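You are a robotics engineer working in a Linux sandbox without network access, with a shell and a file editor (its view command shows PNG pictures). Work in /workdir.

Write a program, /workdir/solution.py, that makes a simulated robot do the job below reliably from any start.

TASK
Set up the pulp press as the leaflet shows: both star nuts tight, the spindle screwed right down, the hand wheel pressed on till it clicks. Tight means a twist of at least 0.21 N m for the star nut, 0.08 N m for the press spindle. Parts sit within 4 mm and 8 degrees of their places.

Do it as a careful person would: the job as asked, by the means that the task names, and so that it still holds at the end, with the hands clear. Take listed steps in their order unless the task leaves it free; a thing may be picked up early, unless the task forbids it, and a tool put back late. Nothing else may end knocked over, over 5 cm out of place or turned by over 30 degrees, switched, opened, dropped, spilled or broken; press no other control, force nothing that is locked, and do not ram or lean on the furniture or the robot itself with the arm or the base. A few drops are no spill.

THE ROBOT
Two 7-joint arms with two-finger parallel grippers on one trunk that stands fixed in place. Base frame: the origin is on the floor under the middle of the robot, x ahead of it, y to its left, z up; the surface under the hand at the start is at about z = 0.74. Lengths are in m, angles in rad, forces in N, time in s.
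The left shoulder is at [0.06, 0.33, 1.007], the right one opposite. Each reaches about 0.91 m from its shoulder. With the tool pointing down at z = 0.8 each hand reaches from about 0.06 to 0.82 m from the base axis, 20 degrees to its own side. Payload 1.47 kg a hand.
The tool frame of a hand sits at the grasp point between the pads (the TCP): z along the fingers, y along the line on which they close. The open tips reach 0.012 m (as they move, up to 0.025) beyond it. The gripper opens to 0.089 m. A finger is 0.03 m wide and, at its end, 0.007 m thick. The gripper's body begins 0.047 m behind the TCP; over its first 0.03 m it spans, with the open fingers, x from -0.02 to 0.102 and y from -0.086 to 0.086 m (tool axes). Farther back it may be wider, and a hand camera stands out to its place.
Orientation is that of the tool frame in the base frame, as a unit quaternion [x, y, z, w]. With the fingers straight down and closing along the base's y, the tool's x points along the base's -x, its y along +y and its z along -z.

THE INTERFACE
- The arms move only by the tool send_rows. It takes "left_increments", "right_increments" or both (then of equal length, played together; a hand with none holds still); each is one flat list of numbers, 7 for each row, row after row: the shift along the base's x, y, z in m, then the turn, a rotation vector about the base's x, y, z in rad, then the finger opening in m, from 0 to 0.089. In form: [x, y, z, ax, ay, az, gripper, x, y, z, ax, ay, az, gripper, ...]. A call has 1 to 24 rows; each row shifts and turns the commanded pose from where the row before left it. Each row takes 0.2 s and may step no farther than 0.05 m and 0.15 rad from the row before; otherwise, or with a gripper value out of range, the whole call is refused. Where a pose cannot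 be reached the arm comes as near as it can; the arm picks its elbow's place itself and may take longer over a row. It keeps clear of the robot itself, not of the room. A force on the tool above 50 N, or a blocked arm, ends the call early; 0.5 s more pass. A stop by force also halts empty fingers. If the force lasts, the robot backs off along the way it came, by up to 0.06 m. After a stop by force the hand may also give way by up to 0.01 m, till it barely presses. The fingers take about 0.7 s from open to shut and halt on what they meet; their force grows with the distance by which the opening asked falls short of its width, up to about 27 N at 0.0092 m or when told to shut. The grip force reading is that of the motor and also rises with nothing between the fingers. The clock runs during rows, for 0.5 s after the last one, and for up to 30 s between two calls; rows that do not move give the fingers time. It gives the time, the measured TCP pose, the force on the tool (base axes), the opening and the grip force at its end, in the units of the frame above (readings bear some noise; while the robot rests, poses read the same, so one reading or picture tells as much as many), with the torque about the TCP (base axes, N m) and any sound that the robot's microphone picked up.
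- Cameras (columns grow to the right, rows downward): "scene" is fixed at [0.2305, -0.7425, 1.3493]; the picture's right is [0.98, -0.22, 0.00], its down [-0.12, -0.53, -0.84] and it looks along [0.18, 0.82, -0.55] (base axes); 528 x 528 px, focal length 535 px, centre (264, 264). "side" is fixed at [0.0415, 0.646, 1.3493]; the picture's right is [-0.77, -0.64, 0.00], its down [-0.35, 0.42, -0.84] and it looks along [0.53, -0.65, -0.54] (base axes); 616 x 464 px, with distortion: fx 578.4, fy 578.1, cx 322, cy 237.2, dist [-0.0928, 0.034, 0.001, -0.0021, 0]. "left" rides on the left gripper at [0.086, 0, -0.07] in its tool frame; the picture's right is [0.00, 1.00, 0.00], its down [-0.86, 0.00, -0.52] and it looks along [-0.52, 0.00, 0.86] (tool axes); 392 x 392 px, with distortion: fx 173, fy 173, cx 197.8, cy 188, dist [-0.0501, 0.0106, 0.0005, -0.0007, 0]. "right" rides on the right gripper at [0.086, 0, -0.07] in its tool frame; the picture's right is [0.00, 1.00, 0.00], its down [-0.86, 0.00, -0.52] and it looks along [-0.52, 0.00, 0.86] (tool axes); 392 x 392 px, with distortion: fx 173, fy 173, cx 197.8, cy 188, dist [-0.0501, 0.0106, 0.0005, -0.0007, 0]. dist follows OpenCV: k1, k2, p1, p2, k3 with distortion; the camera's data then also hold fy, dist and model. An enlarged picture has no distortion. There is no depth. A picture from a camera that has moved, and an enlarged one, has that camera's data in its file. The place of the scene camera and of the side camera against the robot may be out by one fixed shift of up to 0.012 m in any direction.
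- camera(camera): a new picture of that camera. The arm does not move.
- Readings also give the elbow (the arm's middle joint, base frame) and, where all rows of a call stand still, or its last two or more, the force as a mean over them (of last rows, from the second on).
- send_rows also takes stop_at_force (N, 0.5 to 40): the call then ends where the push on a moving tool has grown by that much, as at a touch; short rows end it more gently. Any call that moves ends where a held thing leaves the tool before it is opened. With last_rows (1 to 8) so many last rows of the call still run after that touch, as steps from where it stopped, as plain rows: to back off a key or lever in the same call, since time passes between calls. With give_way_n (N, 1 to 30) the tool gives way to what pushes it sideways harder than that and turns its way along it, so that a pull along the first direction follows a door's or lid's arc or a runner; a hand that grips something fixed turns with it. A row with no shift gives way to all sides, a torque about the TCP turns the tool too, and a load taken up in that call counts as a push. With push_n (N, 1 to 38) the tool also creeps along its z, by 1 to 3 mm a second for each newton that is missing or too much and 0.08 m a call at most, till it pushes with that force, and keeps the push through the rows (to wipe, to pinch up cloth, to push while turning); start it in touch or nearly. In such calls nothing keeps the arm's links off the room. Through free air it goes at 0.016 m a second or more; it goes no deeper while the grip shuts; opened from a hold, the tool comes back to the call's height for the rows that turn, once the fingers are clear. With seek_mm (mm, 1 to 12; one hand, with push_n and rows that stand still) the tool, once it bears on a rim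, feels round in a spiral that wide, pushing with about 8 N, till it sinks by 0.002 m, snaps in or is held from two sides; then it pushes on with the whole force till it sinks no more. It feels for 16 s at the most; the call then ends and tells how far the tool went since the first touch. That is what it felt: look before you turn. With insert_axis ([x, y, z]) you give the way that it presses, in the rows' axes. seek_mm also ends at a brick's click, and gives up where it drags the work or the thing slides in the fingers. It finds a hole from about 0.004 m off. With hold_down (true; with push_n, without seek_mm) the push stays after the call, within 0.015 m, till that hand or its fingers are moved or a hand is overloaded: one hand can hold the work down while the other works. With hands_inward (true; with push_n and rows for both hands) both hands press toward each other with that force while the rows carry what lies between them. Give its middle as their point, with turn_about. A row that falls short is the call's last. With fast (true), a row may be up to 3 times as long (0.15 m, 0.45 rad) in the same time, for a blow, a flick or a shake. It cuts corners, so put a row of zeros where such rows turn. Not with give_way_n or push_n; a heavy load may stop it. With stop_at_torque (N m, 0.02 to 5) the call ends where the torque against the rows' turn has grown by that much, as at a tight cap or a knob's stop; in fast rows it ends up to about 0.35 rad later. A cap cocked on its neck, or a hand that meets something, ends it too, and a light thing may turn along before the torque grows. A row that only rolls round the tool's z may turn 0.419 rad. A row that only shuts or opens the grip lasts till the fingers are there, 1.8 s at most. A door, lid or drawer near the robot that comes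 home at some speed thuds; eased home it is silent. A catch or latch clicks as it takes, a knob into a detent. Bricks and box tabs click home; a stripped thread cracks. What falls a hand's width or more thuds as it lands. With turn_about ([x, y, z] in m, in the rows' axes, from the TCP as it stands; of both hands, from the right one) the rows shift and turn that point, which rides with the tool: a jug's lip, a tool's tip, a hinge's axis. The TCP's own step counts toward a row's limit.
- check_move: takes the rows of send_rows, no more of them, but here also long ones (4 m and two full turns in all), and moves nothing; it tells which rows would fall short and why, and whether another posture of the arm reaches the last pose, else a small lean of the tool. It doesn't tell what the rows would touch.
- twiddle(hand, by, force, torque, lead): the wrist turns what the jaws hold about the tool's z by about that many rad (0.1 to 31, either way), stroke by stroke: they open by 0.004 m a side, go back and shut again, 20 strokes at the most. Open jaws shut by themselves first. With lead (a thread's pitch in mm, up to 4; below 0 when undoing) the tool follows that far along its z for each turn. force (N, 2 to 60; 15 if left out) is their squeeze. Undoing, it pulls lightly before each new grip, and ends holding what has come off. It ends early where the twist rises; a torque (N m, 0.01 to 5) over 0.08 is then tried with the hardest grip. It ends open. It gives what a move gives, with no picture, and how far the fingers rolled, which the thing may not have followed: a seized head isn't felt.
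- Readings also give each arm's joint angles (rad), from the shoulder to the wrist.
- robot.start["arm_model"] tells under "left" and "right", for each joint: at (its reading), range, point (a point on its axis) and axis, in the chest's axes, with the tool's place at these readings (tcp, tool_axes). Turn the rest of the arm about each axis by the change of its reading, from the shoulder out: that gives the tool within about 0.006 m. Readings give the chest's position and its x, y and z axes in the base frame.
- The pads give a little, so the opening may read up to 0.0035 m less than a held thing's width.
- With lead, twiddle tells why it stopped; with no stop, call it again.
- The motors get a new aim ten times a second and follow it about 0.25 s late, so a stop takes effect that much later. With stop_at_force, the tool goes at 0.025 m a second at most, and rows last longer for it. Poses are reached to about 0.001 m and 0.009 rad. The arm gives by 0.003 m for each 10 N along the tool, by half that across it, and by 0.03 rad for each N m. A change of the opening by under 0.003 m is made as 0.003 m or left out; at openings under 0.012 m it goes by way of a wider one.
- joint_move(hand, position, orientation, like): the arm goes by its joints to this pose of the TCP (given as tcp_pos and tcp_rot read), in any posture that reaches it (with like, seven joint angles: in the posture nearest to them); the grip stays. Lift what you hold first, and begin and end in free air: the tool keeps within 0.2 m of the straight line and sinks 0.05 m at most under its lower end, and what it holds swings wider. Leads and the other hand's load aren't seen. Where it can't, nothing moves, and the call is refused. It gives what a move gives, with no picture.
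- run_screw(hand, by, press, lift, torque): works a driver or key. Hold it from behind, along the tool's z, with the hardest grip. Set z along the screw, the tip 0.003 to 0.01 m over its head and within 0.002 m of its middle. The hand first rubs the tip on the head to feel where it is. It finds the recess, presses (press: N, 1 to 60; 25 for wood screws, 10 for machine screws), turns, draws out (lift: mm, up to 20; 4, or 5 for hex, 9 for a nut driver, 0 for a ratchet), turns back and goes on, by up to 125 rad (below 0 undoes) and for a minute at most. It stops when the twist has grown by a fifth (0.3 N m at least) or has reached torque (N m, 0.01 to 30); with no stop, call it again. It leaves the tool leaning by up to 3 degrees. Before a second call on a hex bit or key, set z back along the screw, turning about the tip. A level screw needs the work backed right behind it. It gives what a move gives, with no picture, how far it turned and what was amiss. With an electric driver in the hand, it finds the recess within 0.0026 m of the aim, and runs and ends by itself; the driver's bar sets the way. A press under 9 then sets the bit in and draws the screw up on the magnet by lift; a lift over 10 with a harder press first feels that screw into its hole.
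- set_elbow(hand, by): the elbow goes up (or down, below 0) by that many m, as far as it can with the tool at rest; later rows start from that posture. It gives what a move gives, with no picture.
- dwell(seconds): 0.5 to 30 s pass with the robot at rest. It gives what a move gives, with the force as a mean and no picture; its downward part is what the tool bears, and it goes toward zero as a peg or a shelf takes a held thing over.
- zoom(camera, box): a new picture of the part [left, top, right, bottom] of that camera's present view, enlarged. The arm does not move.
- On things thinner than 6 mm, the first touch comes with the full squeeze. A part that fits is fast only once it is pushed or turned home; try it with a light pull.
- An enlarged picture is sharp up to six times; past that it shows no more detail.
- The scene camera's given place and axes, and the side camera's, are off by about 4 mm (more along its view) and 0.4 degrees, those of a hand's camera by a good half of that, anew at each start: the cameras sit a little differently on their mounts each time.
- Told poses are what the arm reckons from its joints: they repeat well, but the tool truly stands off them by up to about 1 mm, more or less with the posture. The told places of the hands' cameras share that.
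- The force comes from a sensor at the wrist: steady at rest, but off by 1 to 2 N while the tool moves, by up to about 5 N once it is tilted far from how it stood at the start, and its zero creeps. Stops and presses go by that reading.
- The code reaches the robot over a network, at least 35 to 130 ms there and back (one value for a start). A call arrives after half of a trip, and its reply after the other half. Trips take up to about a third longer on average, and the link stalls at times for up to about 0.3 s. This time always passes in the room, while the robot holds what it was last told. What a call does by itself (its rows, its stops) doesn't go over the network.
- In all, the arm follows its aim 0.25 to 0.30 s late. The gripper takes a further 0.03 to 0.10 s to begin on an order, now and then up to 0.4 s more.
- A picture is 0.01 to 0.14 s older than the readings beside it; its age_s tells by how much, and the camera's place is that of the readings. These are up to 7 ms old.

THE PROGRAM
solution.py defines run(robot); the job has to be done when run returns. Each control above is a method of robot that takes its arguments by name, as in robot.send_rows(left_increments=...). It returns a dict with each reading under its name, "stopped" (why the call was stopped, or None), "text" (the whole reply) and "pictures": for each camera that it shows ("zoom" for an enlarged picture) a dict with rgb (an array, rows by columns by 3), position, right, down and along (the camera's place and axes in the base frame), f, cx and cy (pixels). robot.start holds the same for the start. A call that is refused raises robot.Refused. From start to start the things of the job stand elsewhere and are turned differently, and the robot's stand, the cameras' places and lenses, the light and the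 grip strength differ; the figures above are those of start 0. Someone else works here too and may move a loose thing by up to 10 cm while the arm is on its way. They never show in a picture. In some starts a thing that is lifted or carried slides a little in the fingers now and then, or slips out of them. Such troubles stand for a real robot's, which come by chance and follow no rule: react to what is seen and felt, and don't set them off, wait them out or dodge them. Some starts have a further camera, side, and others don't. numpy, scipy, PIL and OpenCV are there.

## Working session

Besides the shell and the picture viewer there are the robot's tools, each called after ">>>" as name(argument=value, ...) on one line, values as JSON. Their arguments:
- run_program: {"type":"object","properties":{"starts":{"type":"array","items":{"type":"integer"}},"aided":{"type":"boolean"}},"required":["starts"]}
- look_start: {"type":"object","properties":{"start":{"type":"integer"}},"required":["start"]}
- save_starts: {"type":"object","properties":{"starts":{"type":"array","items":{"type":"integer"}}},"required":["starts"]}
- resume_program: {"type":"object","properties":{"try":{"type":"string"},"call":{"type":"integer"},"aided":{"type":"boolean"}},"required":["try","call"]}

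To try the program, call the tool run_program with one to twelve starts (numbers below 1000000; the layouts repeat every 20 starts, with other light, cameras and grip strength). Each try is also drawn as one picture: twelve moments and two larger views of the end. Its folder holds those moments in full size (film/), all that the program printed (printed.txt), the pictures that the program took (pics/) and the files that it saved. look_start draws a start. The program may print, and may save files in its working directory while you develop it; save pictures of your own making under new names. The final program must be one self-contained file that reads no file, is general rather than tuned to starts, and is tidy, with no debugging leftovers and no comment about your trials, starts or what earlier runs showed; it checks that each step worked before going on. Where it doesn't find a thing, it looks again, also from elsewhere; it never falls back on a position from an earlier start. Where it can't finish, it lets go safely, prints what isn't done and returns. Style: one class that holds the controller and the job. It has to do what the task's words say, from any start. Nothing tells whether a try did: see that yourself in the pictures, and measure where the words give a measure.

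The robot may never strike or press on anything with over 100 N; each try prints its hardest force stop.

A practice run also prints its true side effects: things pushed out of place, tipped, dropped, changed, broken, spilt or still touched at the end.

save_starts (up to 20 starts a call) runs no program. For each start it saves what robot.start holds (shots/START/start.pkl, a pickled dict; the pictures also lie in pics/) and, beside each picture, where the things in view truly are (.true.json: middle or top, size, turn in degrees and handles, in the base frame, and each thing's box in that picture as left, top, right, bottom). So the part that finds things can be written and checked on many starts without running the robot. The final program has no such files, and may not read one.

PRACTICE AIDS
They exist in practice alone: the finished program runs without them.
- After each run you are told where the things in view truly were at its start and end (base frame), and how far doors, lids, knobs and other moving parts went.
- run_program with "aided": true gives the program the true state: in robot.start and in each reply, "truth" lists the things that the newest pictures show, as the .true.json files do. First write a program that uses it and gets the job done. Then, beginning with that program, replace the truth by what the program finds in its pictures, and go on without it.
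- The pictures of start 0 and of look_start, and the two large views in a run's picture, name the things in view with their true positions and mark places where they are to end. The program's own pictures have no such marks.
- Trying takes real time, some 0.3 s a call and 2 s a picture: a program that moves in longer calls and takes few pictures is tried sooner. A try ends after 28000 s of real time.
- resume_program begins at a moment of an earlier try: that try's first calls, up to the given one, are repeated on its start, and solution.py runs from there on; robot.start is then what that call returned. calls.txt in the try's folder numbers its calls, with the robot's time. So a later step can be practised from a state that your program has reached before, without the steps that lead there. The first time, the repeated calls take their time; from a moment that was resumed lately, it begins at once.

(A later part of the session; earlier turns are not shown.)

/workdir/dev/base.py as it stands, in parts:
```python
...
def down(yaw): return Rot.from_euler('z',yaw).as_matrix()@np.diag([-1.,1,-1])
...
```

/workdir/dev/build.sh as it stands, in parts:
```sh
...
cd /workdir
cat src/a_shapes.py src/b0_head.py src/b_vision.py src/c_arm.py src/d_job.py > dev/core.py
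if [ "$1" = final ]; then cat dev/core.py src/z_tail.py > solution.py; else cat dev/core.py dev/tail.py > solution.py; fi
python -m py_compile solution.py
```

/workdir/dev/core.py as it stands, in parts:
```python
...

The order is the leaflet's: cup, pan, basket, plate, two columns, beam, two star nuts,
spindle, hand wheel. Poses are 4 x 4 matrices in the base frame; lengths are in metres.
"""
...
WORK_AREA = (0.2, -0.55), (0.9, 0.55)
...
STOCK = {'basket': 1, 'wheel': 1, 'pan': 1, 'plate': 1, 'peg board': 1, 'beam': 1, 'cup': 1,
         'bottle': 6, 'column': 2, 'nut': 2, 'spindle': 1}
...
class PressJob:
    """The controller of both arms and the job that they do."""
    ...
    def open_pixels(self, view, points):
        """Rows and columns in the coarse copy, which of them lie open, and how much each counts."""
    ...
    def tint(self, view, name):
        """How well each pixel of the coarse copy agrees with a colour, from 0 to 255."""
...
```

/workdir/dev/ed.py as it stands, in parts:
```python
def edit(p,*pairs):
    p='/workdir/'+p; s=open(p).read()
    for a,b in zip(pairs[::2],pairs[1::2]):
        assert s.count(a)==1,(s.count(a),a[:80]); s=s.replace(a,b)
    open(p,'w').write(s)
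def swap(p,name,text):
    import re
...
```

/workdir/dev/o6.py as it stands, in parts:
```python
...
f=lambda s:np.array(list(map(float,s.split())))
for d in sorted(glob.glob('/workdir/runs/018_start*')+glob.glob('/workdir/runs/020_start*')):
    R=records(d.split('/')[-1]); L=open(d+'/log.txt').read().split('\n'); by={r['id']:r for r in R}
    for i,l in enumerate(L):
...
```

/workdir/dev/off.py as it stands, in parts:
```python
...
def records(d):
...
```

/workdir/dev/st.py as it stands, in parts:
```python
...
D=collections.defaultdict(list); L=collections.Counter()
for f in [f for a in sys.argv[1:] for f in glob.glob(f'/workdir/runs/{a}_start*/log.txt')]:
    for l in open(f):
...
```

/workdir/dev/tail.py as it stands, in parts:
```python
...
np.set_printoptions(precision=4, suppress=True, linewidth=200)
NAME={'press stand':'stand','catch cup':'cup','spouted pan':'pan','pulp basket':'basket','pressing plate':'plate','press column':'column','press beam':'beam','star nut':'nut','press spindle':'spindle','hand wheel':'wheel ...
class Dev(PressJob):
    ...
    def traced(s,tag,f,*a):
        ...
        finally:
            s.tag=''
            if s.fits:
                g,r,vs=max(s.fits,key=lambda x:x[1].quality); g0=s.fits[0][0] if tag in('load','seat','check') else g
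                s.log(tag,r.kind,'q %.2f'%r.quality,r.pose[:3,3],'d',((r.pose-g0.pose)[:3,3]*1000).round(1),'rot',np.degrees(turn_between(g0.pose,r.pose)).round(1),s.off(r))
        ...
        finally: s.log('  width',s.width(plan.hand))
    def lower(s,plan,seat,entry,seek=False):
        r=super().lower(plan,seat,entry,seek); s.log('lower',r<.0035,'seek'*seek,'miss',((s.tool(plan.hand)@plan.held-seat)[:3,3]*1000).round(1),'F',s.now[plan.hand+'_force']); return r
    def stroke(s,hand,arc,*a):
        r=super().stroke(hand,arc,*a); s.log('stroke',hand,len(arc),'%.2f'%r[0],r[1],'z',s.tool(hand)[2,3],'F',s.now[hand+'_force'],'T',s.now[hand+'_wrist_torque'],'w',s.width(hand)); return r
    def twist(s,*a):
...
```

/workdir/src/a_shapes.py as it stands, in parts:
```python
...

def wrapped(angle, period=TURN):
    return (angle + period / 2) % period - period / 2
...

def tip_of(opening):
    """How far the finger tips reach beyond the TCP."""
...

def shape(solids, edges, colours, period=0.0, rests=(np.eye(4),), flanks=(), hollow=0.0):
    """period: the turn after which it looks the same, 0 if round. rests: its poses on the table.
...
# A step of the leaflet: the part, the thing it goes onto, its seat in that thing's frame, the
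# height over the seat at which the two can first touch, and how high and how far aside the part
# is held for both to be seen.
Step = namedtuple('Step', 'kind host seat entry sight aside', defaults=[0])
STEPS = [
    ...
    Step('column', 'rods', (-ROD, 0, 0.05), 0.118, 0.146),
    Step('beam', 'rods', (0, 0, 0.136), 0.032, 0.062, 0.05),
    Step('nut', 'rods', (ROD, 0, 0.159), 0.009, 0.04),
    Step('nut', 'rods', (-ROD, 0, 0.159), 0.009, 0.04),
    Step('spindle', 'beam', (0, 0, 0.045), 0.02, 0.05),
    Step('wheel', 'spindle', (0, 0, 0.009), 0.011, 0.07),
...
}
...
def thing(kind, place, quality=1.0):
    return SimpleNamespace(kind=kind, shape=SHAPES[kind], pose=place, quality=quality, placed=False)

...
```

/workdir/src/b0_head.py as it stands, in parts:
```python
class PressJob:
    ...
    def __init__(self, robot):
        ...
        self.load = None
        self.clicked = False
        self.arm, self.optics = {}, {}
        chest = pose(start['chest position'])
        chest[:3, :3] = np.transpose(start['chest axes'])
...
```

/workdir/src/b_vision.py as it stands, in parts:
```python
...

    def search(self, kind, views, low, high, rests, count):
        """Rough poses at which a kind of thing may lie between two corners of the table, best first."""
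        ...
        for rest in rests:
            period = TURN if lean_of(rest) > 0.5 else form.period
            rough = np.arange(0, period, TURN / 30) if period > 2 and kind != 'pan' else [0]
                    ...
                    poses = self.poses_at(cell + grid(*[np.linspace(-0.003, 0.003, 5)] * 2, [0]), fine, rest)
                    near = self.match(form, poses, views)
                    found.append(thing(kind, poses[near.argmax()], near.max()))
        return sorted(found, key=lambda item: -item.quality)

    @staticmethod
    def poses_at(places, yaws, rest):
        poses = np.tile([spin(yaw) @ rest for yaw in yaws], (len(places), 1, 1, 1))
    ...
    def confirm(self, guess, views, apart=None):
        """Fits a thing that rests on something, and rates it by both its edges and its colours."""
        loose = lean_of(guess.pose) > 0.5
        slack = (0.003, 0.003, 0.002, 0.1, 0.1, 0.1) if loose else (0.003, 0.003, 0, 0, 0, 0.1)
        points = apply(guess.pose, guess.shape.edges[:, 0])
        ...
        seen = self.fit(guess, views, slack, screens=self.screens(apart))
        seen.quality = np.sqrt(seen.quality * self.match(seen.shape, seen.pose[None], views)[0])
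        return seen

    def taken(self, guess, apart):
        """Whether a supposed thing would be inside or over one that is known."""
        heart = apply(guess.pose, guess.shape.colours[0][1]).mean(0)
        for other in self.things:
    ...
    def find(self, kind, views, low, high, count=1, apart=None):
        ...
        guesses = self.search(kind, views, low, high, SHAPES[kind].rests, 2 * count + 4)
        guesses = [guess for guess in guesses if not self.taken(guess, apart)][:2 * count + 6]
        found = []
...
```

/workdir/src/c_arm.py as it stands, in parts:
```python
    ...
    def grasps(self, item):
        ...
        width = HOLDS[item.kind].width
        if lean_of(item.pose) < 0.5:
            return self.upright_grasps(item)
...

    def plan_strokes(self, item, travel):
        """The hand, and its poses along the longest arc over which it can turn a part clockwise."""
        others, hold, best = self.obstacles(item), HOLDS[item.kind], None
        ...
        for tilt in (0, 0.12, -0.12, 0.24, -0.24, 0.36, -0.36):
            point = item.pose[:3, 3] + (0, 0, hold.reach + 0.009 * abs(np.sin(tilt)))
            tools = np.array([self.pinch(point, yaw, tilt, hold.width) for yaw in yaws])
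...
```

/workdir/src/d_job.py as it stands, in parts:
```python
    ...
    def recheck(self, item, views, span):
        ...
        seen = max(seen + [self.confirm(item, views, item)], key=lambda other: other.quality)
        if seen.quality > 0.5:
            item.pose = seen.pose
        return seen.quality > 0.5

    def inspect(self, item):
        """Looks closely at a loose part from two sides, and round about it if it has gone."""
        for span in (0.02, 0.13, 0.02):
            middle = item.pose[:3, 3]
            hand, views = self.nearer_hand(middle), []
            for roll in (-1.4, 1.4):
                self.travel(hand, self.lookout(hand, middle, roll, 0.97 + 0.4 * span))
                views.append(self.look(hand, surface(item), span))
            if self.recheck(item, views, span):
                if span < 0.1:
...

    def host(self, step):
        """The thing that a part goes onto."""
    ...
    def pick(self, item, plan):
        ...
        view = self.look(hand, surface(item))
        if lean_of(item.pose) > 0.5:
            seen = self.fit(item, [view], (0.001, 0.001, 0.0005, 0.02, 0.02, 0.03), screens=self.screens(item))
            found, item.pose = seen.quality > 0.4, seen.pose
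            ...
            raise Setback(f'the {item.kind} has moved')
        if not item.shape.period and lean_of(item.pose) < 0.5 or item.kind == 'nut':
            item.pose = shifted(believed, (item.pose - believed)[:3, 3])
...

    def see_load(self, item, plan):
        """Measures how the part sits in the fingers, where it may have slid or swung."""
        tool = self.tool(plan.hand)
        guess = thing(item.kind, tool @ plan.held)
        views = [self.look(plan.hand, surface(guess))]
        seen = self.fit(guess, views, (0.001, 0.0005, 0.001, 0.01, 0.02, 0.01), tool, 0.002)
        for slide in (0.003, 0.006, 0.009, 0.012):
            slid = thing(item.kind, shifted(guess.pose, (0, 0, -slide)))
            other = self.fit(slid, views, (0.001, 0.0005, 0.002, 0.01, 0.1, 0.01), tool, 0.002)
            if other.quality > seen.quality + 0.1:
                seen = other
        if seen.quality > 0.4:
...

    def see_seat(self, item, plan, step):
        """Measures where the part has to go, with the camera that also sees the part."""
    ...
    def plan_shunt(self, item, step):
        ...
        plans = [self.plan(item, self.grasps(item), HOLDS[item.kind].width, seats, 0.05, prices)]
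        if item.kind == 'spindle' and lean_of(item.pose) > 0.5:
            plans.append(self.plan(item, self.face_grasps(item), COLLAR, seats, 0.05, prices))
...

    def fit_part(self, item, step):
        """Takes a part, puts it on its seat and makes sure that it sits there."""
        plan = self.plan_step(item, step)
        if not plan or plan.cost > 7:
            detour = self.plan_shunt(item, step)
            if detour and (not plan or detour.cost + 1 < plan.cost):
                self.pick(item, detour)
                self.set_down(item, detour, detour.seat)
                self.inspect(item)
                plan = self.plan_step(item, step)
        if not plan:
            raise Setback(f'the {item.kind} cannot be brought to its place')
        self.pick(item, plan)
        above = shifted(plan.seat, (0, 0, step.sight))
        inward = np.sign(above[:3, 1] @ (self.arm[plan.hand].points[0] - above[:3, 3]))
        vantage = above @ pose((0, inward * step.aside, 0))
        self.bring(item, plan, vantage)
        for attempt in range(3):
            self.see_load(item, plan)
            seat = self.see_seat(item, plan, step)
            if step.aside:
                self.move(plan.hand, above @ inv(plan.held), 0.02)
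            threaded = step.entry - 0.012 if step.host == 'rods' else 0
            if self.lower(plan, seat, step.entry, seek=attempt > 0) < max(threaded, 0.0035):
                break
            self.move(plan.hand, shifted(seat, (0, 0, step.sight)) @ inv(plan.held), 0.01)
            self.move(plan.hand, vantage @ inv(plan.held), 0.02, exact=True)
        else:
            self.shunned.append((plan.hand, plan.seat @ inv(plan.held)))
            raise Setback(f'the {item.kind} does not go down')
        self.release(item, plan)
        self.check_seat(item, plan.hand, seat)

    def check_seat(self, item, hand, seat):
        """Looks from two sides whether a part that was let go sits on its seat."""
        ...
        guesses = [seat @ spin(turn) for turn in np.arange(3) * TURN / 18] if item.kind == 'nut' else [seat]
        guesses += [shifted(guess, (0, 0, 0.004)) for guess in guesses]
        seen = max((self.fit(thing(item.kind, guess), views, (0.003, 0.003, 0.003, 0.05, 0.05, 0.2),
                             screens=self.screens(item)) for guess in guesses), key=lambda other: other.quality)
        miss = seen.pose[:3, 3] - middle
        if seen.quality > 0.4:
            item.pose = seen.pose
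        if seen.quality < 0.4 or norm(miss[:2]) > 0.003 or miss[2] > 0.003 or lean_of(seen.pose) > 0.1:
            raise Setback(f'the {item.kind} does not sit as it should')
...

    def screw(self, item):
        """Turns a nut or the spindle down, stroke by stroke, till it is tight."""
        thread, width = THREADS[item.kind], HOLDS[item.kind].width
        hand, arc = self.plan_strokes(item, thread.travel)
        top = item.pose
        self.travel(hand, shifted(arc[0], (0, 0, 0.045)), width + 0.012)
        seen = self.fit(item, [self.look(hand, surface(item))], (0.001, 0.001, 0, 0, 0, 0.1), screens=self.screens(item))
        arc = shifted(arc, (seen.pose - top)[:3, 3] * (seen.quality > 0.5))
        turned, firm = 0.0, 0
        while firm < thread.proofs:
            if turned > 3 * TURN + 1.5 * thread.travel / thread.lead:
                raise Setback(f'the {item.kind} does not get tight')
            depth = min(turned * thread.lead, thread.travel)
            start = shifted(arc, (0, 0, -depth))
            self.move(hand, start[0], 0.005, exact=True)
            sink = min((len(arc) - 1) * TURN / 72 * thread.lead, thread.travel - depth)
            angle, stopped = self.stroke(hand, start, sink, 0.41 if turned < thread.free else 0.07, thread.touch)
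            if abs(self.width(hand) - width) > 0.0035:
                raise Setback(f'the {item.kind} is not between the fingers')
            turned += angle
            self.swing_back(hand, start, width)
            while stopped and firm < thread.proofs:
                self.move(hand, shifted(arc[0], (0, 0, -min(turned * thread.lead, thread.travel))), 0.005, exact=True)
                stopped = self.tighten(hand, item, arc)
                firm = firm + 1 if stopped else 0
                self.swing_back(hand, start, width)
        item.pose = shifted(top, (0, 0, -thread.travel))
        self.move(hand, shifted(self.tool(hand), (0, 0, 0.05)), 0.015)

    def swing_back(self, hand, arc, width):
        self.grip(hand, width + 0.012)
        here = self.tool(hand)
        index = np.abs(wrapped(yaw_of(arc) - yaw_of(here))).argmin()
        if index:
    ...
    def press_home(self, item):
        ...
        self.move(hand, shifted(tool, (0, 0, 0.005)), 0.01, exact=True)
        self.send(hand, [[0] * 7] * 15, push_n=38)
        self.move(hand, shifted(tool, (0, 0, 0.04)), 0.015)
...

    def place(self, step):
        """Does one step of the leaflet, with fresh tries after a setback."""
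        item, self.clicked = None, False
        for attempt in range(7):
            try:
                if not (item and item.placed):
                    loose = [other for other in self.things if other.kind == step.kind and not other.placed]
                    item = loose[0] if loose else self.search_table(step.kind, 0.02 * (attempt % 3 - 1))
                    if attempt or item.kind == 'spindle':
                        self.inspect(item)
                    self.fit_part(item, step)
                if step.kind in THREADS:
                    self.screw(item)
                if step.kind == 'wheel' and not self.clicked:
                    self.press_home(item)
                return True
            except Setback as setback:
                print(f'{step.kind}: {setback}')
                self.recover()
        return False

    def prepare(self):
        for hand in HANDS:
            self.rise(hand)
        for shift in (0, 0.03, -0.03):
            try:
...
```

```bash
cd /workdir/dev; export OMP_NUM_THREADS=1; cp -r ../src bak/src_022; cat > e1.py <<'E'
from ed import *
edit('src/a_shapes.py',
'''# height over the seat at which the two can first touch, and how high and how far aside the part
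# is held for both to be seen.
Step = namedtuple('Step', 'kind host seat entry sight aside', defaults=[0])''',
'''# height over the seat at which the two can first touch, how high the part is held for both to be
# seen, and the heights of ledges on which it may catch on its way down.
Step = namedtuple('Step', 'kind host seat entry sight ledges', defaults=[()])''',
"0.032, 0.062, 0.05),","0.032, 0.062, (0.016,)),",
"(0, 0, 0.045), 0.02, 0.05),","(0, 0, 0.045), 0.02, 0.055),",
"quality=quality, placed=False)","quality=quality, placed=False, turned=0.0)",
'''def tip_of(opening):''','''def within(points, solids, depth):
    """Which points lie at least that deep in a solid."""
    inside = np.zeros(len(points), bool)
    for solid in solids:
        offset = np.abs(points - solid.middle)
        if solid.round:
            offset[:, :2] = norm(offset[:, :2], axis=1, keepdims=True)
        inside |= (offset < solid.half - depth).all(1)
    return inside


def tip_of(opening):''',
'''def wrapped(''','''def lies(matrix):
    return lean_of(matrix) > 0.6


def wrapped(''')
edit('src/b0_head.py',"        self.clicked = False\n","        self.clicked = False\n        self.doubted = False\n")
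edit('src/b_vision.py',
"period = TURN if lean_of(rest) > 0.5 else","period = TURN if lies(rest) else",
'''                    near = self.match(form, poses, views)
                    found.append(thing(kind, poses[near.argmax()], near.max()))
''','''                    near = self.match(form, poses, views)
                    for _ in range(2 if lies(rest) else 1):
                        best = poses[near.argmax()]
                        found.append(thing(kind, best, near.max()))
                        near[poses[:, :3, 2] @ best[:3, 2] > 0] = 0
''',
'''        loose = lean_of(guess.pose) > 0.5
        slack = (0.003, 0.003, 0.002, 0.1, 0.1, 0.1) if loose else''','''        slack = (0.003, 0.003, 0.002, 0.1, 0.1, 0.1) if lies(guess.pose) else''',
'''self.match(seen.shape, seen.pose[None], views)[0])
        return seen
''','''self.match(seen.shape, seen.pose[None], views)[0])
        if lies(seen.pose):
            for where, solids in self.screens(apart):
                seen.quality *= max(1 - 3 * within(apply(inv(where), surface(seen)), solids, 0.002).mean(), 0)
        return seen
''',
"[:2 * count + 6]","[:12]",
'''    def search(self''','''    def best_fit(self, kind, guesses, views, slack, **options):
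        """Fits a thing from each of several poses; a later one has to come out clearly better."""
        best = None
        for guess in guesses:
            seen = self.fit(thing(kind, guess), views, slack, **options)
            if not best or seen.quality > best.quality + 0.05:
                best = seen
            if best.quality > 0.9:
                break
        return best

    def search(self''')
edit('src/c_arm.py',"if lean_of(item.pose) < 0.5:","if not lies(item.pose):")
edit('src/d_job.py',
'''        if seen.quality > 0.5:
            item.pose = seen.pose
        return''','''        if seen.quality > 0.5:
            if norm((seen.pose - item.pose)[:3, 3]) > 0.006:
                item.placed, item.turned = False, 0.0
            item.pose = seen.pose
        return''',
'''            middle = item.pose[:3, 3]
            hand, views = self.nearer_hand(middle), []
            for roll in (-1.4, 1.4):
                self.travel(hand, self.lookout(hand, middle, roll, 0.97 + 0.4 * span))
                views.append(self.look(hand, surface(item), span))
            if self.recheck(item, views, span):''','''            if self.recheck(item, self.look_round(item, span), span):''',
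'''    def inspect(self, item):''','''    def look_round(self, item, span):
        """Pictures of a thing, and of that span about it, from two sides."""
        middle = item.pose[:3, 3]
        hand, views = self.nearer_hand(middle), []
        for roll in (-1.4, 1.4):
            self.travel(hand, self.lookout(hand, middle, roll, max(0.97 + 0.4 * span, middle[2] + 0.08)))
            views.append(self.look(hand, surface(item), span))
        return views

    def inspect(self, item):''',
'''    def host(self, step):''','''    def review(self):
        """Looks whether the press has been shifted, and lets what is on it follow."""
        stand, everything = self.things[0], self.things
        views, middle = self.look_round(stand, 0.08), stand.pose[:2, 3]
        self.things = [item for item in everything if not item.placed]
        guesses = [seen.pose for seen in self.find('stand', views, middle - 0.13, middle + 0.13, apart=stand)]
        self.things = everything
        seen = self.best_fit('stand', [stand.pose] + guesses, views, (0.003, 0.003, 0, 0, 0, 0.03))
        if seen.quality > 0.4:
            self.shift_press(seen.pose)

    def shift_press(self, place):
        change = place @ inv(self.things[0].pose)
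        for item in self.things:
            if item.placed or item.kind == 'stand':
                item.pose = change @ item.pose

    def host(self, step):''',
"        if lean_of(item.pose) > 0.5:\n            seen","        if lies(item.pose):\n            seen",
"and lean_of(item.pose) < 0.5 or item.kind == 'nut':","and not lies(item.pose) or item.kind == 'nut':",
"'spindle' and lean_of(item.pose) > 0.5:","'spindle' and lies(item.pose):",
'''        top = item.pose
''','''        top = shifted(item.pose, (0, 0, min(item.turned * thread.lead, thread.travel)))
''',"[[0] * 7] * 15, push_n","[[0] * 7] * 24, push_n")
swap('src/d_job.py','see_load','''
    def see_load(self, item, plan):
        """Measures how the part sits in the fingers, where it may have slid or swung."""
        tool = self.tool(plan.hand)
        guesses = [shifted(tool @ plan.held, (0, 0, -slide)) for slide in (0, -0.003, 0.003, 0.006, 0.009, 0.012)]
        views = [self.look(plan.hand, apply(guesses[0], item.shape.skin))]
        seen = self.best_fit(item.kind, guesses, views, (0.0015, 0.0005, 0.003, 0.01, 0.05, 0.01),
                             axes=spin(yaw_of(tool)), reach=0.002)
        if seen.quality > 0.4:
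            plan.held = inv(tool) @ seen.pose
''')
swap('src/d_job.py','see_seat','''
    def landmarks(self, step):
        """The edges of the host by which a seat is measured."""
        host = self.host(step)
        points = apply(host.pose, host.shape.edges[:, 0])
        span = 0.1 if step.kind in ('pan', 'beam') else 0.06
        return points[norm((points - self.seat_on(host, step)[:3, 3])[:, :2], axis=1) < span]

    def vantage(self, item, plan, step):
        """Where to hold a part over its seat, or a little beside it, so that it hides least of the host."""
        above, points = shifted(plan.seat, (0, 0, step.sight)), self.landmarks(step)
        if apply(above, item.shape.skin)[:, 2].min() < TABLE + ROD_TOP + 0.012:
            return above
        shifts = np.vstack([(0, 0, 0), dots(0.025, 0), dots(0.05, 0)])
        places = np.array([shifted(above, shift) for shift in shifts])
        tools = places @ inv(plan.held)
        costs = self.strain(plan.hand, tools, plan.width, self.obstacles(item), tools) + 40 * norm(shifts, axis=1)
        for index, (place, tool) in enumerate(zip(places, tools)):
            camera = tool @ self.optics[plan.hand].mount
            local = apply(inv(camera), points)
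            shown = (np.abs(local[:, :2]) < local[:, 2:]).all(1)
            for where, solids in ((place, item.shape.solids), (tool, gripper(plan.width)[:-4])):
                shown &= ~hidden(apply(inv(where), points), apply(inv(where), camera[:3, 3]), solids)
            costs[index] -= 8 * shown.mean()
        return places[costs.argmin()]

    def see_seat(self, item, plan, step):
        """Measures where the part has to go, with the camera that also sees the part."""
        host = self.host(step)
        screens = self.screens(item, host) + [(self.tool(plan.hand) @ plan.held, item.shape.solids)]
        seen = self.best_fit(host.kind, hereabouts(host.pose), [self.look(plan.hand, self.landmarks(step), 0.015)],
                             (0.0015, 0.0015, 0, 0, 0, 0.01), screens=screens[step.host == 'rods':])
        if seen.quality < 0.35:
            if not self.doubted:
                self.doubted = True
                raise Setback(f'the {step.host} is not where it was')
            seen = host
        seat = self.seat_on(seen, step)
        return seat @ spin(yaw_of(plan.seat) - yaw_of(host.pose))
''')
edit('src/a_shapes.py','''def shape(solids''','''def hereabouts(place):
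    """A pose, and others a little beside it."""
    return [place] + [shifted(place, shift) for shift in dots(0.0035, 0)[::2]]


def shape(solids''')
swap('src/d_job.py','lower','''
    def stir(self, hand):
        """Sinks a little on a small spiral, so that a load that has caught on an edge slips past it."""
        share = np.linspace(0, 1, 25)
        radius, angle = 0.002 * np.sqrt(np.abs(np.sin(np.pi * share))), 3 * TURN * share
        path = np.column_stack([radius * np.cos(angle), radius * np.sin(angle), -0.006 * np.minimum(2 * share, 1)])
        self.send(hand, [[*shift, 0, 0, 0, self.opening[hand]] for shift in np.diff(path, axis=0)])

    def lower(self, plan, seat, entry, ledges=()):
        """Lowers the load till it bears on something; tells how high it then is over its seat."""
        hand, goal = plan.hand, seat @ inv(plan.held)
        self.move(hand, shifted(goal, (0, 0, entry + 0.006)), 0.015, exact=True)
        for ledge in sorted(ledges, reverse=True):
            if self.tool(hand)[2, 3] > goal[2, 3] + ledge:
                self.glide(hand, shifted(goal, (0, 0, ledge + 0.003)), 0.003, stop_at_force=7)
                self.stir(hand)
        self.glide(hand, shifted(goal, (0, 0, -0.004)), 0.003, stop_at_force=7)
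        self.check_hold(plan)
        return self.tool(hand)[2, 3] - goal[2, 3]
''')
swap('src/d_job.py','fit_part','''
    def fit_part(self, item, step):
        """Takes a part, puts it on its seat and makes sure that it sits there."""
        plan = self.plan_step(item, step)
        if not plan or plan.cost > 7:
            detour = self.plan_shunt(item, step)
            if detour and (not plan or detour.cost + 1 < plan.cost):
                self.pick(item, detour)
                self.set_down(item, detour, detour.seat)
                self.inspect(item)
                plan = self.plan_step(item, step)
        if not plan:
            raise Setback(f'the {item.kind} cannot be brought to its place')
        self.pick(item, plan)
        vantage, ledges = self.vantage(item, plan, step), step.ledges
        self.bring(item, plan, vantage)
        for _ in range(3):
            self.see_load(item, plan)
            seat = self.see_seat(item, plan, step)
            above = shifted(seat, (0, 0, step.sight))
            if norm((vantage - above)[:3, 3]) > 0.015:
                self.move(plan.hand, above @ inv(plan.held), 0.02)
            stall = self.lower(plan, seat, step.entry, ledges)
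            if stall < 0.0035:
                self.release(item, plan)
                self.check_seat(item, plan.hand, seat)
                return
            ledges = *step.ledges, min(stall + 0.001, step.entry)
            self.move(plan.hand, above @ inv(plan.held), 0.008)
            self.move(plan.hand, vantage @ inv(plan.held), 0.02, exact=True)
            self.check_hold(plan)
        self.shunned.append((plan.hand, plan.seat @ inv(plan.held)))
        raise Setback(f'the {item.kind} does not go down')
''')
edit('src/d_job.py',
'''        guesses += [shifted(guess, (0, 0, 0.004)) for guess in guesses]
        seen = max((self.fit(thing(item.kind, guess), views, (0.003, 0.003, 0.003, 0.05, 0.05, 0.2),
                             screens=self.screens(item)) for guess in guesses), key=lambda other: other.quality)
        miss = seen.pose[:3, 3] - middle
        if seen.quality > 0.4:
            item.pose = seen.pose
        if seen.quality < 0.4 or norm(miss[:2]) > 0.003 or miss[2] > 0.003 or lean_of(seen.pose) > 0.1:''',
'''        guesses = [shifted(guess, (0, 0, high)) for high in (0, 0.004, 0.009, 0.015, -0.005) for guess in guesses]
        seen = self.best_fit(item.kind, guesses + hereabouts(item.pose), views, (0.003, 0.003, 0.003, 0.05, 0.05, 0.2),
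                             screens=self.screens(item))
        miss = seen.pose[:3, 3] - middle
        if seen.quality > 0.45:
            item.pose = seen.pose
        if seen.quality < 0.45 or norm(miss[:2]) > 0.0035 or abs(miss[2]) > 0.003 or lean_of(seen.pose) > 0.1:''')
swap('src/d_job.py','screw','''
    def screw(self, item):
        """Turns a nut or the spindle down, stroke by stroke, till it is tight."""
        thread, width = THREADS[item.kind], HOLDS[item.kind].width

        def depth():
            return min(item.turned * thread.lead, thread.travel)

        top = shifted(item.pose, (0, 0, depth()))
        hand, arc = self.plan_strokes(item, top, thread.travel)
        self.travel(hand, shifted(arc[0], (0, 0, 0.045)), width + 0.012)
        seen = self.fit(item, [self.look(hand, surface(item))], (0.001, 0.001, 0, 0, 0, 0.1),
                        screens=self.screens(item))
        arc = shifted(arc, (seen.pose - item.pose)[:3, 3] * (seen.quality > 0.5))
        firm, limit = 0, item.turned + 3 * TURN + 1.5 * thread.travel / thread.lead
        while firm < thread.proofs:
            if item.turned > limit:
                raise Setback(f'the {item.kind} does not get tight')
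            start = shifted(arc, (0, 0, -depth()))
            self.move(hand, start[0], 0.005, exact=True)
            sink = min((len(arc) - 1) * TURN / 72 * thread.lead, thread.travel - depth())
            angle, stopped = self.stroke(item, hand, start, sink)
            item.turned += angle
            item.pose = shifted(top, (0, 0, -depth()))
            self.swing_back(hand, start, width)
            while stopped and firm < thread.proofs:
                self.move(hand, shifted(arc[0], (0, 0, -depth())), 0.005, exact=True)
                stopped = self.tighten(hand, item, arc)
                firm = firm + 1 if stopped else 0
                self.swing_back(hand, start, width)
        item.pose = shifted(top, (0, 0, -thread.travel))
        self.move(hand, shifted(self.tool(hand), (0, 0, 0.05)), 0.015)
''')
swap('src/d_job.py','stroke','''
    def stroke(self, item, hand, arc, sink):
        """Grips and turns along the arc while sinking; gives the angle turned and whether the twist rose."""
        thread = THREADS[item.kind]
        path = [shifted(tool, (0, 0, -share * sink)) for tool, share in zip(arc, np.linspace(0, 1, len(arc)))]
        self.grip(hand, 0)
        if abs(self.width(hand) - HOLDS[item.kind].width) > 0.0035:
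            raise Setback(f'the {item.kind} is not between the fingers')
        rows = self.arc_rows(hand, path, 0.41 if item.turned < thread.free else 0.07)
        stopped = self.send(hand, rows, stop_at_torque=thread.touch)
        return (yaw_of(arc[0]) - yaw_of(self.tool(hand)) + 0.2) % TURN - 0.2, bool(stopped)
''')
edit('src/c_arm.py','''def plan_strokes(self, item, travel):
        """The hand, and its poses along the longest arc over which it can turn a part clockwise."""''','''def plan_strokes(self, item, top, travel):
        """The hand, and its poses along the longest arc over which it can turn a part down from its top pose."""''',
"point = item.pose[:3, 3] + (0, 0, hold.reach","point = top[:3, 3] + (0, 0, hold.reach")
swap('src/d_job.py','place','''
    def place(self, step):
        """Does one step of the leaflet, with fresh tries after a setback."""
        item, self.clicked, self.doubted = None, False, False
        for attempt in range(10):
            try:
                if self.doubted:
                    self.review()
                if not any(item is known for known in self.things):
                    loose = [other for other in self.things if other.kind == step.kind and not other.placed]
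                    item = loose[0] if loose else self.search_table(step.kind, 0.02 * (attempt % 3 - 1))
                if attempt or item.kind == 'spindle':
                    self.inspect(item)
                if not item.placed:
                    self.fit_part(item, step)
                if step.kind in THREADS:
                    self.screw(item)
                if step.kind == 'wheel' and not self.clicked:
                    self.press_home(item)
                return True
            except Setback as setback:
                print(f'{step.kind}: {setback}')
                self.recover()
        return False
''')
edit('dev/tail.py',"def lower(s,plan,seat,entry,seek=False):\n        r=super().lower(plan,seat,entry,seek); s.log('lower',r<.0035,'seek'*seek,","def lower(s,plan,seat,entry,ledges=()):\n        r=super().lower(plan,seat,entry,ledges); s.log('lower',r<.0035,np.round(ledges,3),",
"def stroke(s,hand,arc,*a):\n        r=super().stroke(hand,arc,*a)","def stroke(s,item,hand,arc,*a):\n        r=super().stroke(item,hand,arc,*a)",
"            s.tag=''\n            if s.fits:\n                g,r,vs=max(s.fits,key=lambda x:x[1].quality);","            s.tag=''\n            if s.fits:\n                g,r,vs=max(s.fits,key=lambda x:x[1].quality+(tag!='look' and x[1] is s.chosen));",
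"    tag=''\n","    tag=''; chosen=None\n    def best_fit(s,*a,**k): s.chosen=super().best_fit(*a,**k); return s.chosen\n    def vantage(s,item,plan,step):\n        r=super().vantage(item,plan,step); d=(r-plan.seat)[:2,3]\n        if norm(d)>.001: s.log('vantage',(d*1e3).round())\n        return r\n    def review(s): return s.traced('review',super().review)\n")
E
python e1.py && ./build.sh && cat > o7.py <<'E'
from off import *
import re,glob
for d in sorted(glob.glob('/workdir/runs/018_start*')+glob.glob('/workdir/runs/020_start*')):
    n=d.split('/')[-1]; R=records(n); L=open(d+'/log.txt').read(); ids=[r['id'] for r in R]; out=[]
    for m in list(re.finditer(r'\[(\d+) \d+\] look spindle q (\S+) \[(.*?)\].*tilt (\d+)',L))[:2]:
        i=ids.index(int(m[1])); 
        if R[i]['id']-R[i-1]['id']>7: continue
        j=job(R,R[i]['id']); V=[view(j,r) for r in R[i-1:i+1]]; it=[t for t in j.things if t.kind=='spindle'][0]
        mid=np.array(list(map(float,m[3].split())))[:2]
        j.mask(V,it); G=[g for g in j.search('spindle',V,mid-.02,mid+.02,SHAPES['spindle'].rests,6) if not j.taken(g,it)][:12]
        S=sorted((j.confirm(g,V,it) for g in G),key=lambda x:-x.quality)
        if not S: out.append('none'); continue
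        b=S[0]; o=[x.quality for x in S if x.pose[:3,2]@b.pose[:3,2]<.5]
        T=[t for t in R[i]['truth'] if t['name']=='press spindle']
        out.append('old %s tilt %s q %.2f other %.2f off %s'%(m[2],m[4],b.quality,max(o+[0]),(apply(b.pose,(0,0,-.013))-T[0]['centre'])*1e3 if T else ''))
    for m in list(re.finditer(r'\[(\d+) \d+\] load spindle q (\S+) \[(.*?)\].*tilt (\d+)',L))[:1]:
        r=R[ids.index(int(m[1]))]; j=job(R,r['id']); v=view(j,r); p=pose(list(map(float,m[3].split())))
        q=[j.best_fit('spindle',[shifted(p@f,(0,0,z)) for z in (0,.003,-.003)],[v],(.0015,.0005,.003,.01,.05,.01),axes=spin(yaw_of(v.tool)),reach=.002).quality for f in (np.eye(4),DOWN)]
        out.append('HAND %.2f flip %.2f (%s)'%(*q,m[4]))
    print(n,' | '.join(out))
E
time python o7.py
```

```text
018_start0 old 0.60 tilt 92 q 0.54 other 0.41 off [ 1.827 -0.165  1.053] | old 0.72 tilt 77 q 0.58 other 0.42 off [0.282 1.339 0.875] | HAND 0.87 flip 0.80 (0)
018_start1 none | none
018_start2 old 0.74 tilt 0 q 0.79 other 0.13 off [-2.125 -0.873  0.   ] | old 0.75 tilt 0 q 0.81 other 0.11 off [-1.577 -1.044  0.   ] | HAND 0.80 flip 0.74 (2)
018_start3 old 0.79 tilt 0 q 0.84 other 0.10 off [-0.516 -0.502  0.   ] | old 0.82 tilt 0 q 0.86 other 0.09 off [-0.157 -0.812  0.   ] | HAND 0.81 flip 0.70 (0)
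018_start4 old 0.79 tilt 0 q 0.85 other 0.08 off [0.008 1.735 0.   ] | old 0.80 tilt 0 q 0.79 other 0.09 off [-0.147  1.623  0.   ] | HAND 0.71 flip 0.77 (1)
018_start5 old 0.66 tilt 77 q 0.58 other 0.34 off [-1.557  1.729 -0.04 ] | old 0.71 tilt 77 q 0.61 other 0.39 off [-1.311  0.859  1.08 ] | HAND 0.87 flip 0.79 (1)
020_start10 old 0.70 tilt 77 q 0.70 other 0.45 off [0.142 0.363 0.916] | old 0.69 tilt 77 q 0.69 other 0.43 off [0.998 0.517 0.416] | HAND 0.83 flip 0.87 (1)
020_start11 
020_start12 old 0.55 tilt 85 q 0.55 other 0.38 off [ 0.012 -1.04   0.254] | old 0.59 tilt 77 q 0.59 other 0.43 off [ 0.224 -0.478  0.296] | HAND 0.93 flip 0.94 (0)
020_start6 old 0.59 tilt 77 q 0.59 other 0.38 off [ 1.174 -0.551  1.416] | old 0.61 tilt 77 q 0.62 other 0.42 off [ 0.523 -1.05  -0.109] | HAND 0.97 flip 0.84 (0)
020_start7 old 0.57 tilt 77 q 0.56 other 0.34 off [0.175 0.087 1.48 ] | old 0.57 tilt 77 q 0.56 other 0.46 off [-0.449  0.722  0.902] | HAND 0.96 flip 0.78 (3)
020_start8 old 0.64 tilt 93 q 0.55 other 0.44 off [-0.502 -0.643  0.272] | HAND 0.88 flip 0.96 (178)
020_start9 old 0.73 tilt 0 q 0.71 other 0.12 off [ 0.855 -1.31   0.   ] | old 0.71 tilt 0 q 0.76 other 0.15 off [ 0.878 -1.399  0.   ] | HAND 0.84 flip 0.85 (1)
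real	0m33.751s
user	0m32.965s
sys	0m0.220s
```

```bash
cd /workdir/dev; export OMP_NUM_THREADS=1; cat > o8.py <<'E'
from off import *
import re,glob
ims=[]
for n in ['018_start0','018_start5','020_start12','020_start6','020_start7','020_start8']:
    d='/workdir/runs/'+n; R=records(n); L=open(d+'/log.txt').read(); ids=[r['id'] for r in R]
    m=re.search(r'\[(\d+) \d+\] look spindle q (\S+) \[(.*?)\].*tilt (\d+)',L); i=ids.index(int(m[1]))
    j=job(R,R[i]['id']); V=[view(j,r) for r in R[i-1:i+1]]; it=[t for t in j.things if t.kind=='spindle'][0]
    mid=np.array(list(map(float,m[3].split())))[:2]
    b=j.find('spindle',V,mid-.02,mid+.02,apart=it)[0]; F=b.shape
    fq=j.fit(b,V,(0.003, 0.003, 0.002, 0.1, 0.1, 0.1),screens=j.screens(it)).quality
    cs=[]
    for name,p in F.colours:
        p=apply(b.pose,p); p=p[~hidden(apply(inv(b.pose),p),apply(inv(b.pose),b.pose[:3,3]+(0,0,.5)),F.solids)]
        for v in V:
            r,c,cl,_=j.open_pixels(v,p); cs.append('%s %.2f'%(name,j.tint(v,name)[r,c].mean()/255))
    print(n,'q %.2f fit %.2f match %.2f lean %.0f z %.4f'%(b.quality,fq,j.match(F,b.pose[None],V)[0],np.degrees(np.arccos(b.pose[2,2])),b.pose[2,3]),cs,[round(within(apply(inv(w),surface(b)),s,.002).mean(),2) for w,s in j.screens(it) if within(apply(inv(w),surface(b)),s,.002).any()])
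    ims+=[cv2.resize(draw(j,v,[b],1.0),(390,390),interpolation=cv2.INTER_AREA) for v in V]
cv2.imwrite('a.png',np.vstack([np.hstack(ims[i:i+4]) for i in (0,4,8)])[...,::-1])
E
python o8.py
```

```text
018_start0 q 0.54 fit 0.77 match 0.38 lean 94 z 0.7551 ['gold 0.74', 'gold 0.30', 'plain 0.40', 'plain 0.29'] []
018_start5 q 0.58 fit 0.75 match 0.29 lean 81 z 0.7540 ['gold 0.55', 'gold 0.28', 'plain 0.23', 'plain 0.28'] []
020_start12 q 0.55 fit 0.64 match 0.47 lean 84 z 0.7546 ['gold 0.83', 'gold 0.52', 'plain 0.56', 'plain 0.36'] []
020_start6 q 0.59 fit 0.74 match 0.47 lean 79 z 0.7660 ['gold 0.70', 'gold 0.77', 'plain 0.23', 'plain 0.55'] []
020_start7 q 0.56 fit 0.71 match 0.44 lean 81 z 0.7556 ['gold 0.61', 'gold 0.74', 'plain 0.42', 'plain 0.29'] []
020_start8 q 0.55 fit 0.82 match 0.37 lean 93 z 0.7547 ['gold 0.77', 'gold 0.55', 'plain 0.14', 'plain 0.19'] []
```

View /workdir/dev/a.png

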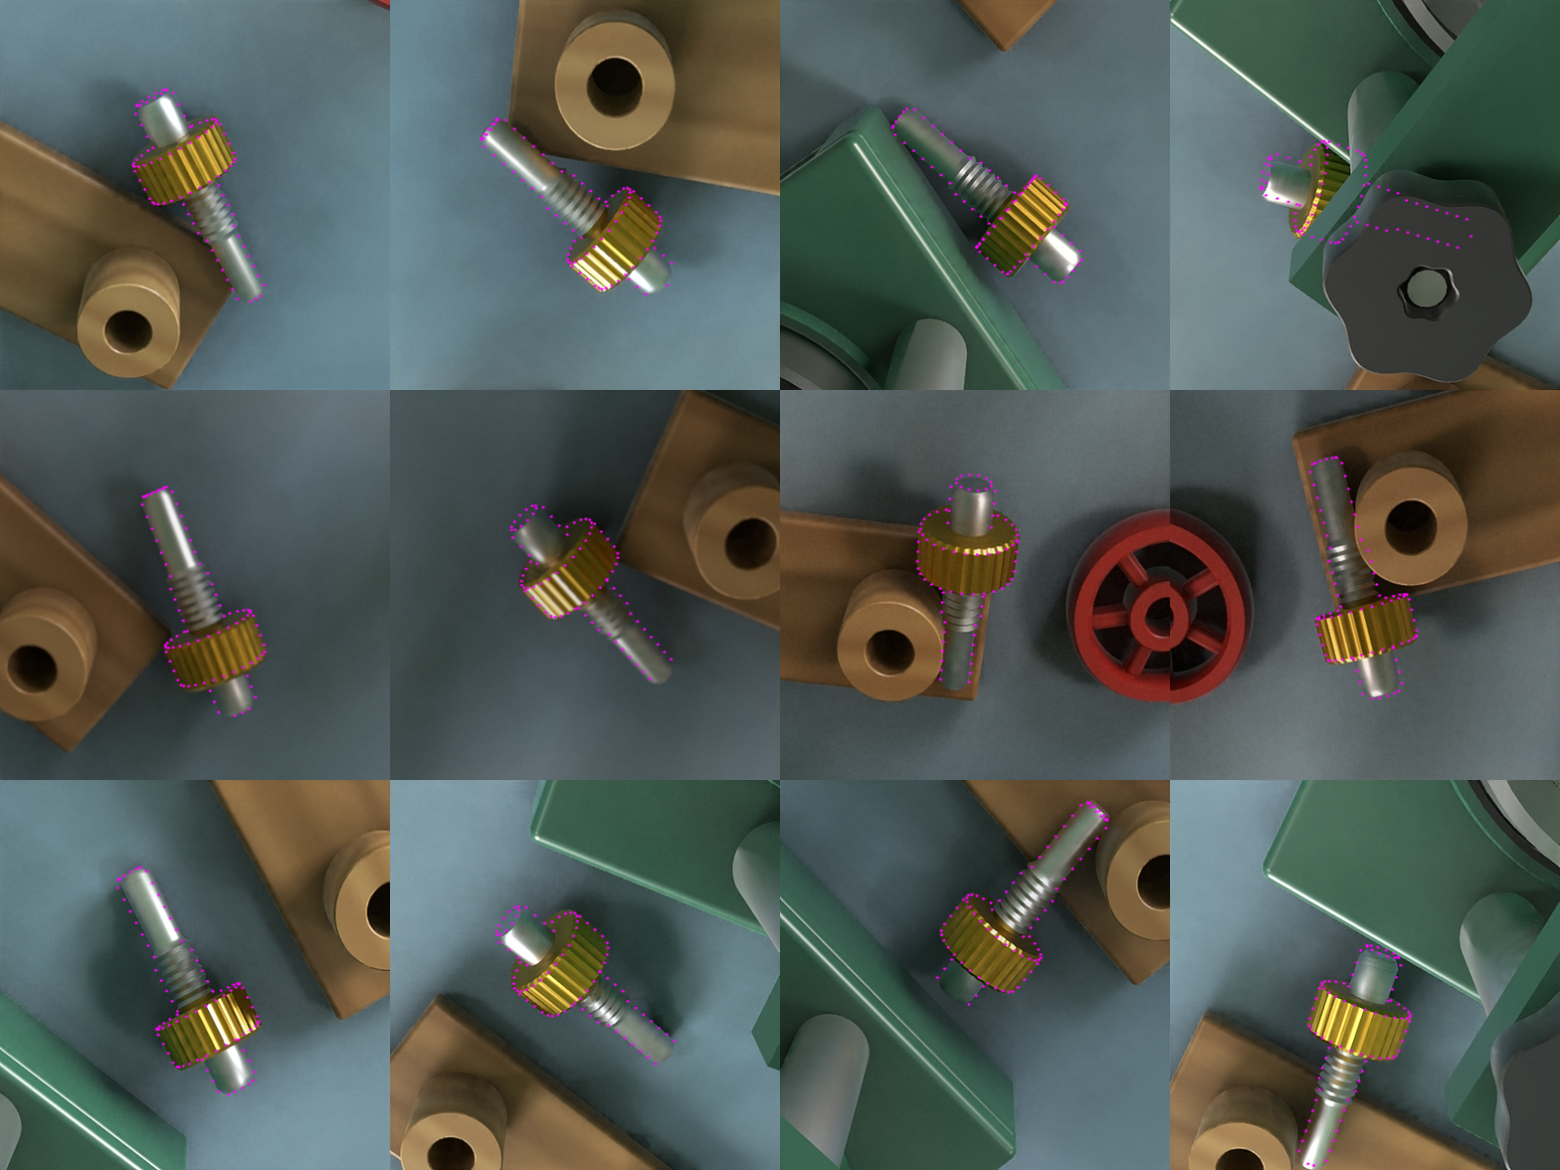

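```bash
cd /workdir/dev; export OMP_NUM_THREADS=1; cat > o9.py <<'E'
from off import *
import re,glob,collections,core
C={'pan':(0,-.015,.012),'spindle':(0,0,-.013),'cup':(0,0,.02),'basket':(0,0,.03),'plate':(0,0,.015),'column':(0,0,.043),'beam':(0,0,.0095),'nut':(0,0,.009),'wheel':(0,0,.008)}
NAME={'catch cup':'cup','spouted pan':'pan','pulp basket':'basket','pressing plate':'plate','press column':'column','press beam':'beam','star nut':'nut','press spindle':'spindle','hand wheel':'wheel'}
mode=sys.argv[1]
if mode=='dil':
    old=PressJob.tint
    def tint(s,v,n):
        if n not in v.tints:
            t=old(s,v,n)
            if n!='table': v.tints[n]=cv2.dilate(t,np.ones((3,3)))
        return v.tints[n]
    PressJob.tint=tint
S=collections.defaultdict(list)
for d in sorted(sum((glob.glob(f'/workdir/runs/{a}_start*') for a in sys.argv[2:]),[])):
    n=d.split('/')[-1]; RR=records(n); R=[r for r in RR if r['id']<=90]; j=job(RR,90); V=[view(j,r) for r in R if r['id']<=80]
    T=collections.defaultdict(list)
    for r in R[:24]:
        for t in r['truth']:
            if t['name'] in NAME and all(norm(np.subtract(t['centre'],c))>.005 for c in T[NAME[t['name']]]): T[NAME[t['name']]].append(t['centre'])
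    j.things=j.things[:1]
    for k,c in STOCK.items():
        F=j.find(k,V,*WORK_AREA,c+1*(k!='bottle'))
        if k in C:
            ok=[min([norm(apply(f.pose,C[k])-t) for t in T[k]]+[1])<.008 for f in F]
            S[k].append((n[-7:],sorted([f.quality for f,o in zip(F,ok) if o]+[0]*c)[-c],max([f.quality for f,o in zip(F,ok) if not o]+[0])))
        j.things+=[f for f in F[:c] if f.quality>.4]
for k,v in S.items(): print(mode,k.ljust(8),'true',' '.join('%2d'%(100*x[1]) for x in v),' false',' '.join('%2d'%(100*x[2]) for x in v))
E
(python o9.py no 018 020 > o9a.txt &  python o9.py dil 018 020 > o9b.txt; wait); cat o9a.txt o9b.txt
```

```text
Still running in the background as job /tmp/bash_jobs.1000/c632fe1bc6f0 (pid 25263).
```

```bash
cat /tmp/bash_jobs.1000/c632fe1bc6f0/stdout /tmp/bash_jobs.1000/c632fe1bc6f0/stderr
```

```text
no basket   true 74 68 74 77 77 70 73 79 69 76 68 81 69  false  0  0 24 26  0  0 29  0  0  0 25  0  0
no wheel    true 73 71 66 80 81 76 71 60 57 74 83 84 70  false  0  0  0  0  0 29  0 24  0  0 30  0  0
no pan      true 73 74 65 82 80 70 84 76 76 57 72 81 76  false 32 32 34 36  0  0 27 32 33 28 28 30 26
no plate    true 74 73 74 81 74 83 79 79 67 84 79 80 78  false 27 33 36 24 31 30 31 34 33 28 29 30 23
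no beam     true 70 76 61 77 74 78 62 80 67 82 78 78 70  false 34 30 27 31 29 31 31 24 27 34 28 30 36
no cup      true 61 57 65 61 61 62 56 56 55 64 62 66 67  false 35 41 39 32 37 39 40 41 39 32 35 40 33
no column   true 68 68 62 79 78 64 67 62 63 59 75 75 71  false 34 44 46 31 34 41 40 33 42 34 37 38 38
no nut      true 67 61 64 66 71 72 62 58 67 77 70 73 68  false 28  0  0 28 23 34  0 35 25  0 35 23  0
no spindle  true 60 45 64 65 76 49 64 54 58 61 52 57 69  false  0 25 20 20 18 16  0  0 13  0 25 21 12
dil basket   true 79 72 80 81 81 74 78 83 74 79 74 84 74  false 30 24 29 31 26  0 32 30 29 21 28  0  0
dil wheel    true 76 73 68 81 82 79 71 62 59 77 83 85 72  false 23 30  0  0 27 32 27 30  0 30 34 27 30
dil pan      true 78 77 70 84 83 73 84 80 79 62 75 82 79  false 33 36 36 41 32 30 28 32 34 30 32 33 26
dil plate    true 74 74 75 82 75 84 79 80 67 84 80 80 79  false 29 36 38 27 33 32 32 36 35 30 31 32 25
dil beam     true 72 77 63 79 75 79 64 81 68 83 78 79 72  false 35 30 30 35 32 33 32 26 31 33 31 32 37
dil cup      true 64 62 80 67 65 66 62 63 62 69 67 71 70  false 39 43 44 36 41 44 39 44 40 37 39 44 37
dil column   true 72 73 68 83 81 66 71 65 67 62 80 78 74  false 38 50 50 35 46 50 42 38 44 37 41 42 45
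dil nut      true 70 63 68 68 73 73 64 63 69 79 71 74 70  false 31 32 31 33 25 37  0 36 35  0 37 35 23
dil spindle  true 66 54 69 69 79 56 70 60 65 68 60 65 73  false  0 27 23 23 38 26 30  0 11  0 25 21 23
```

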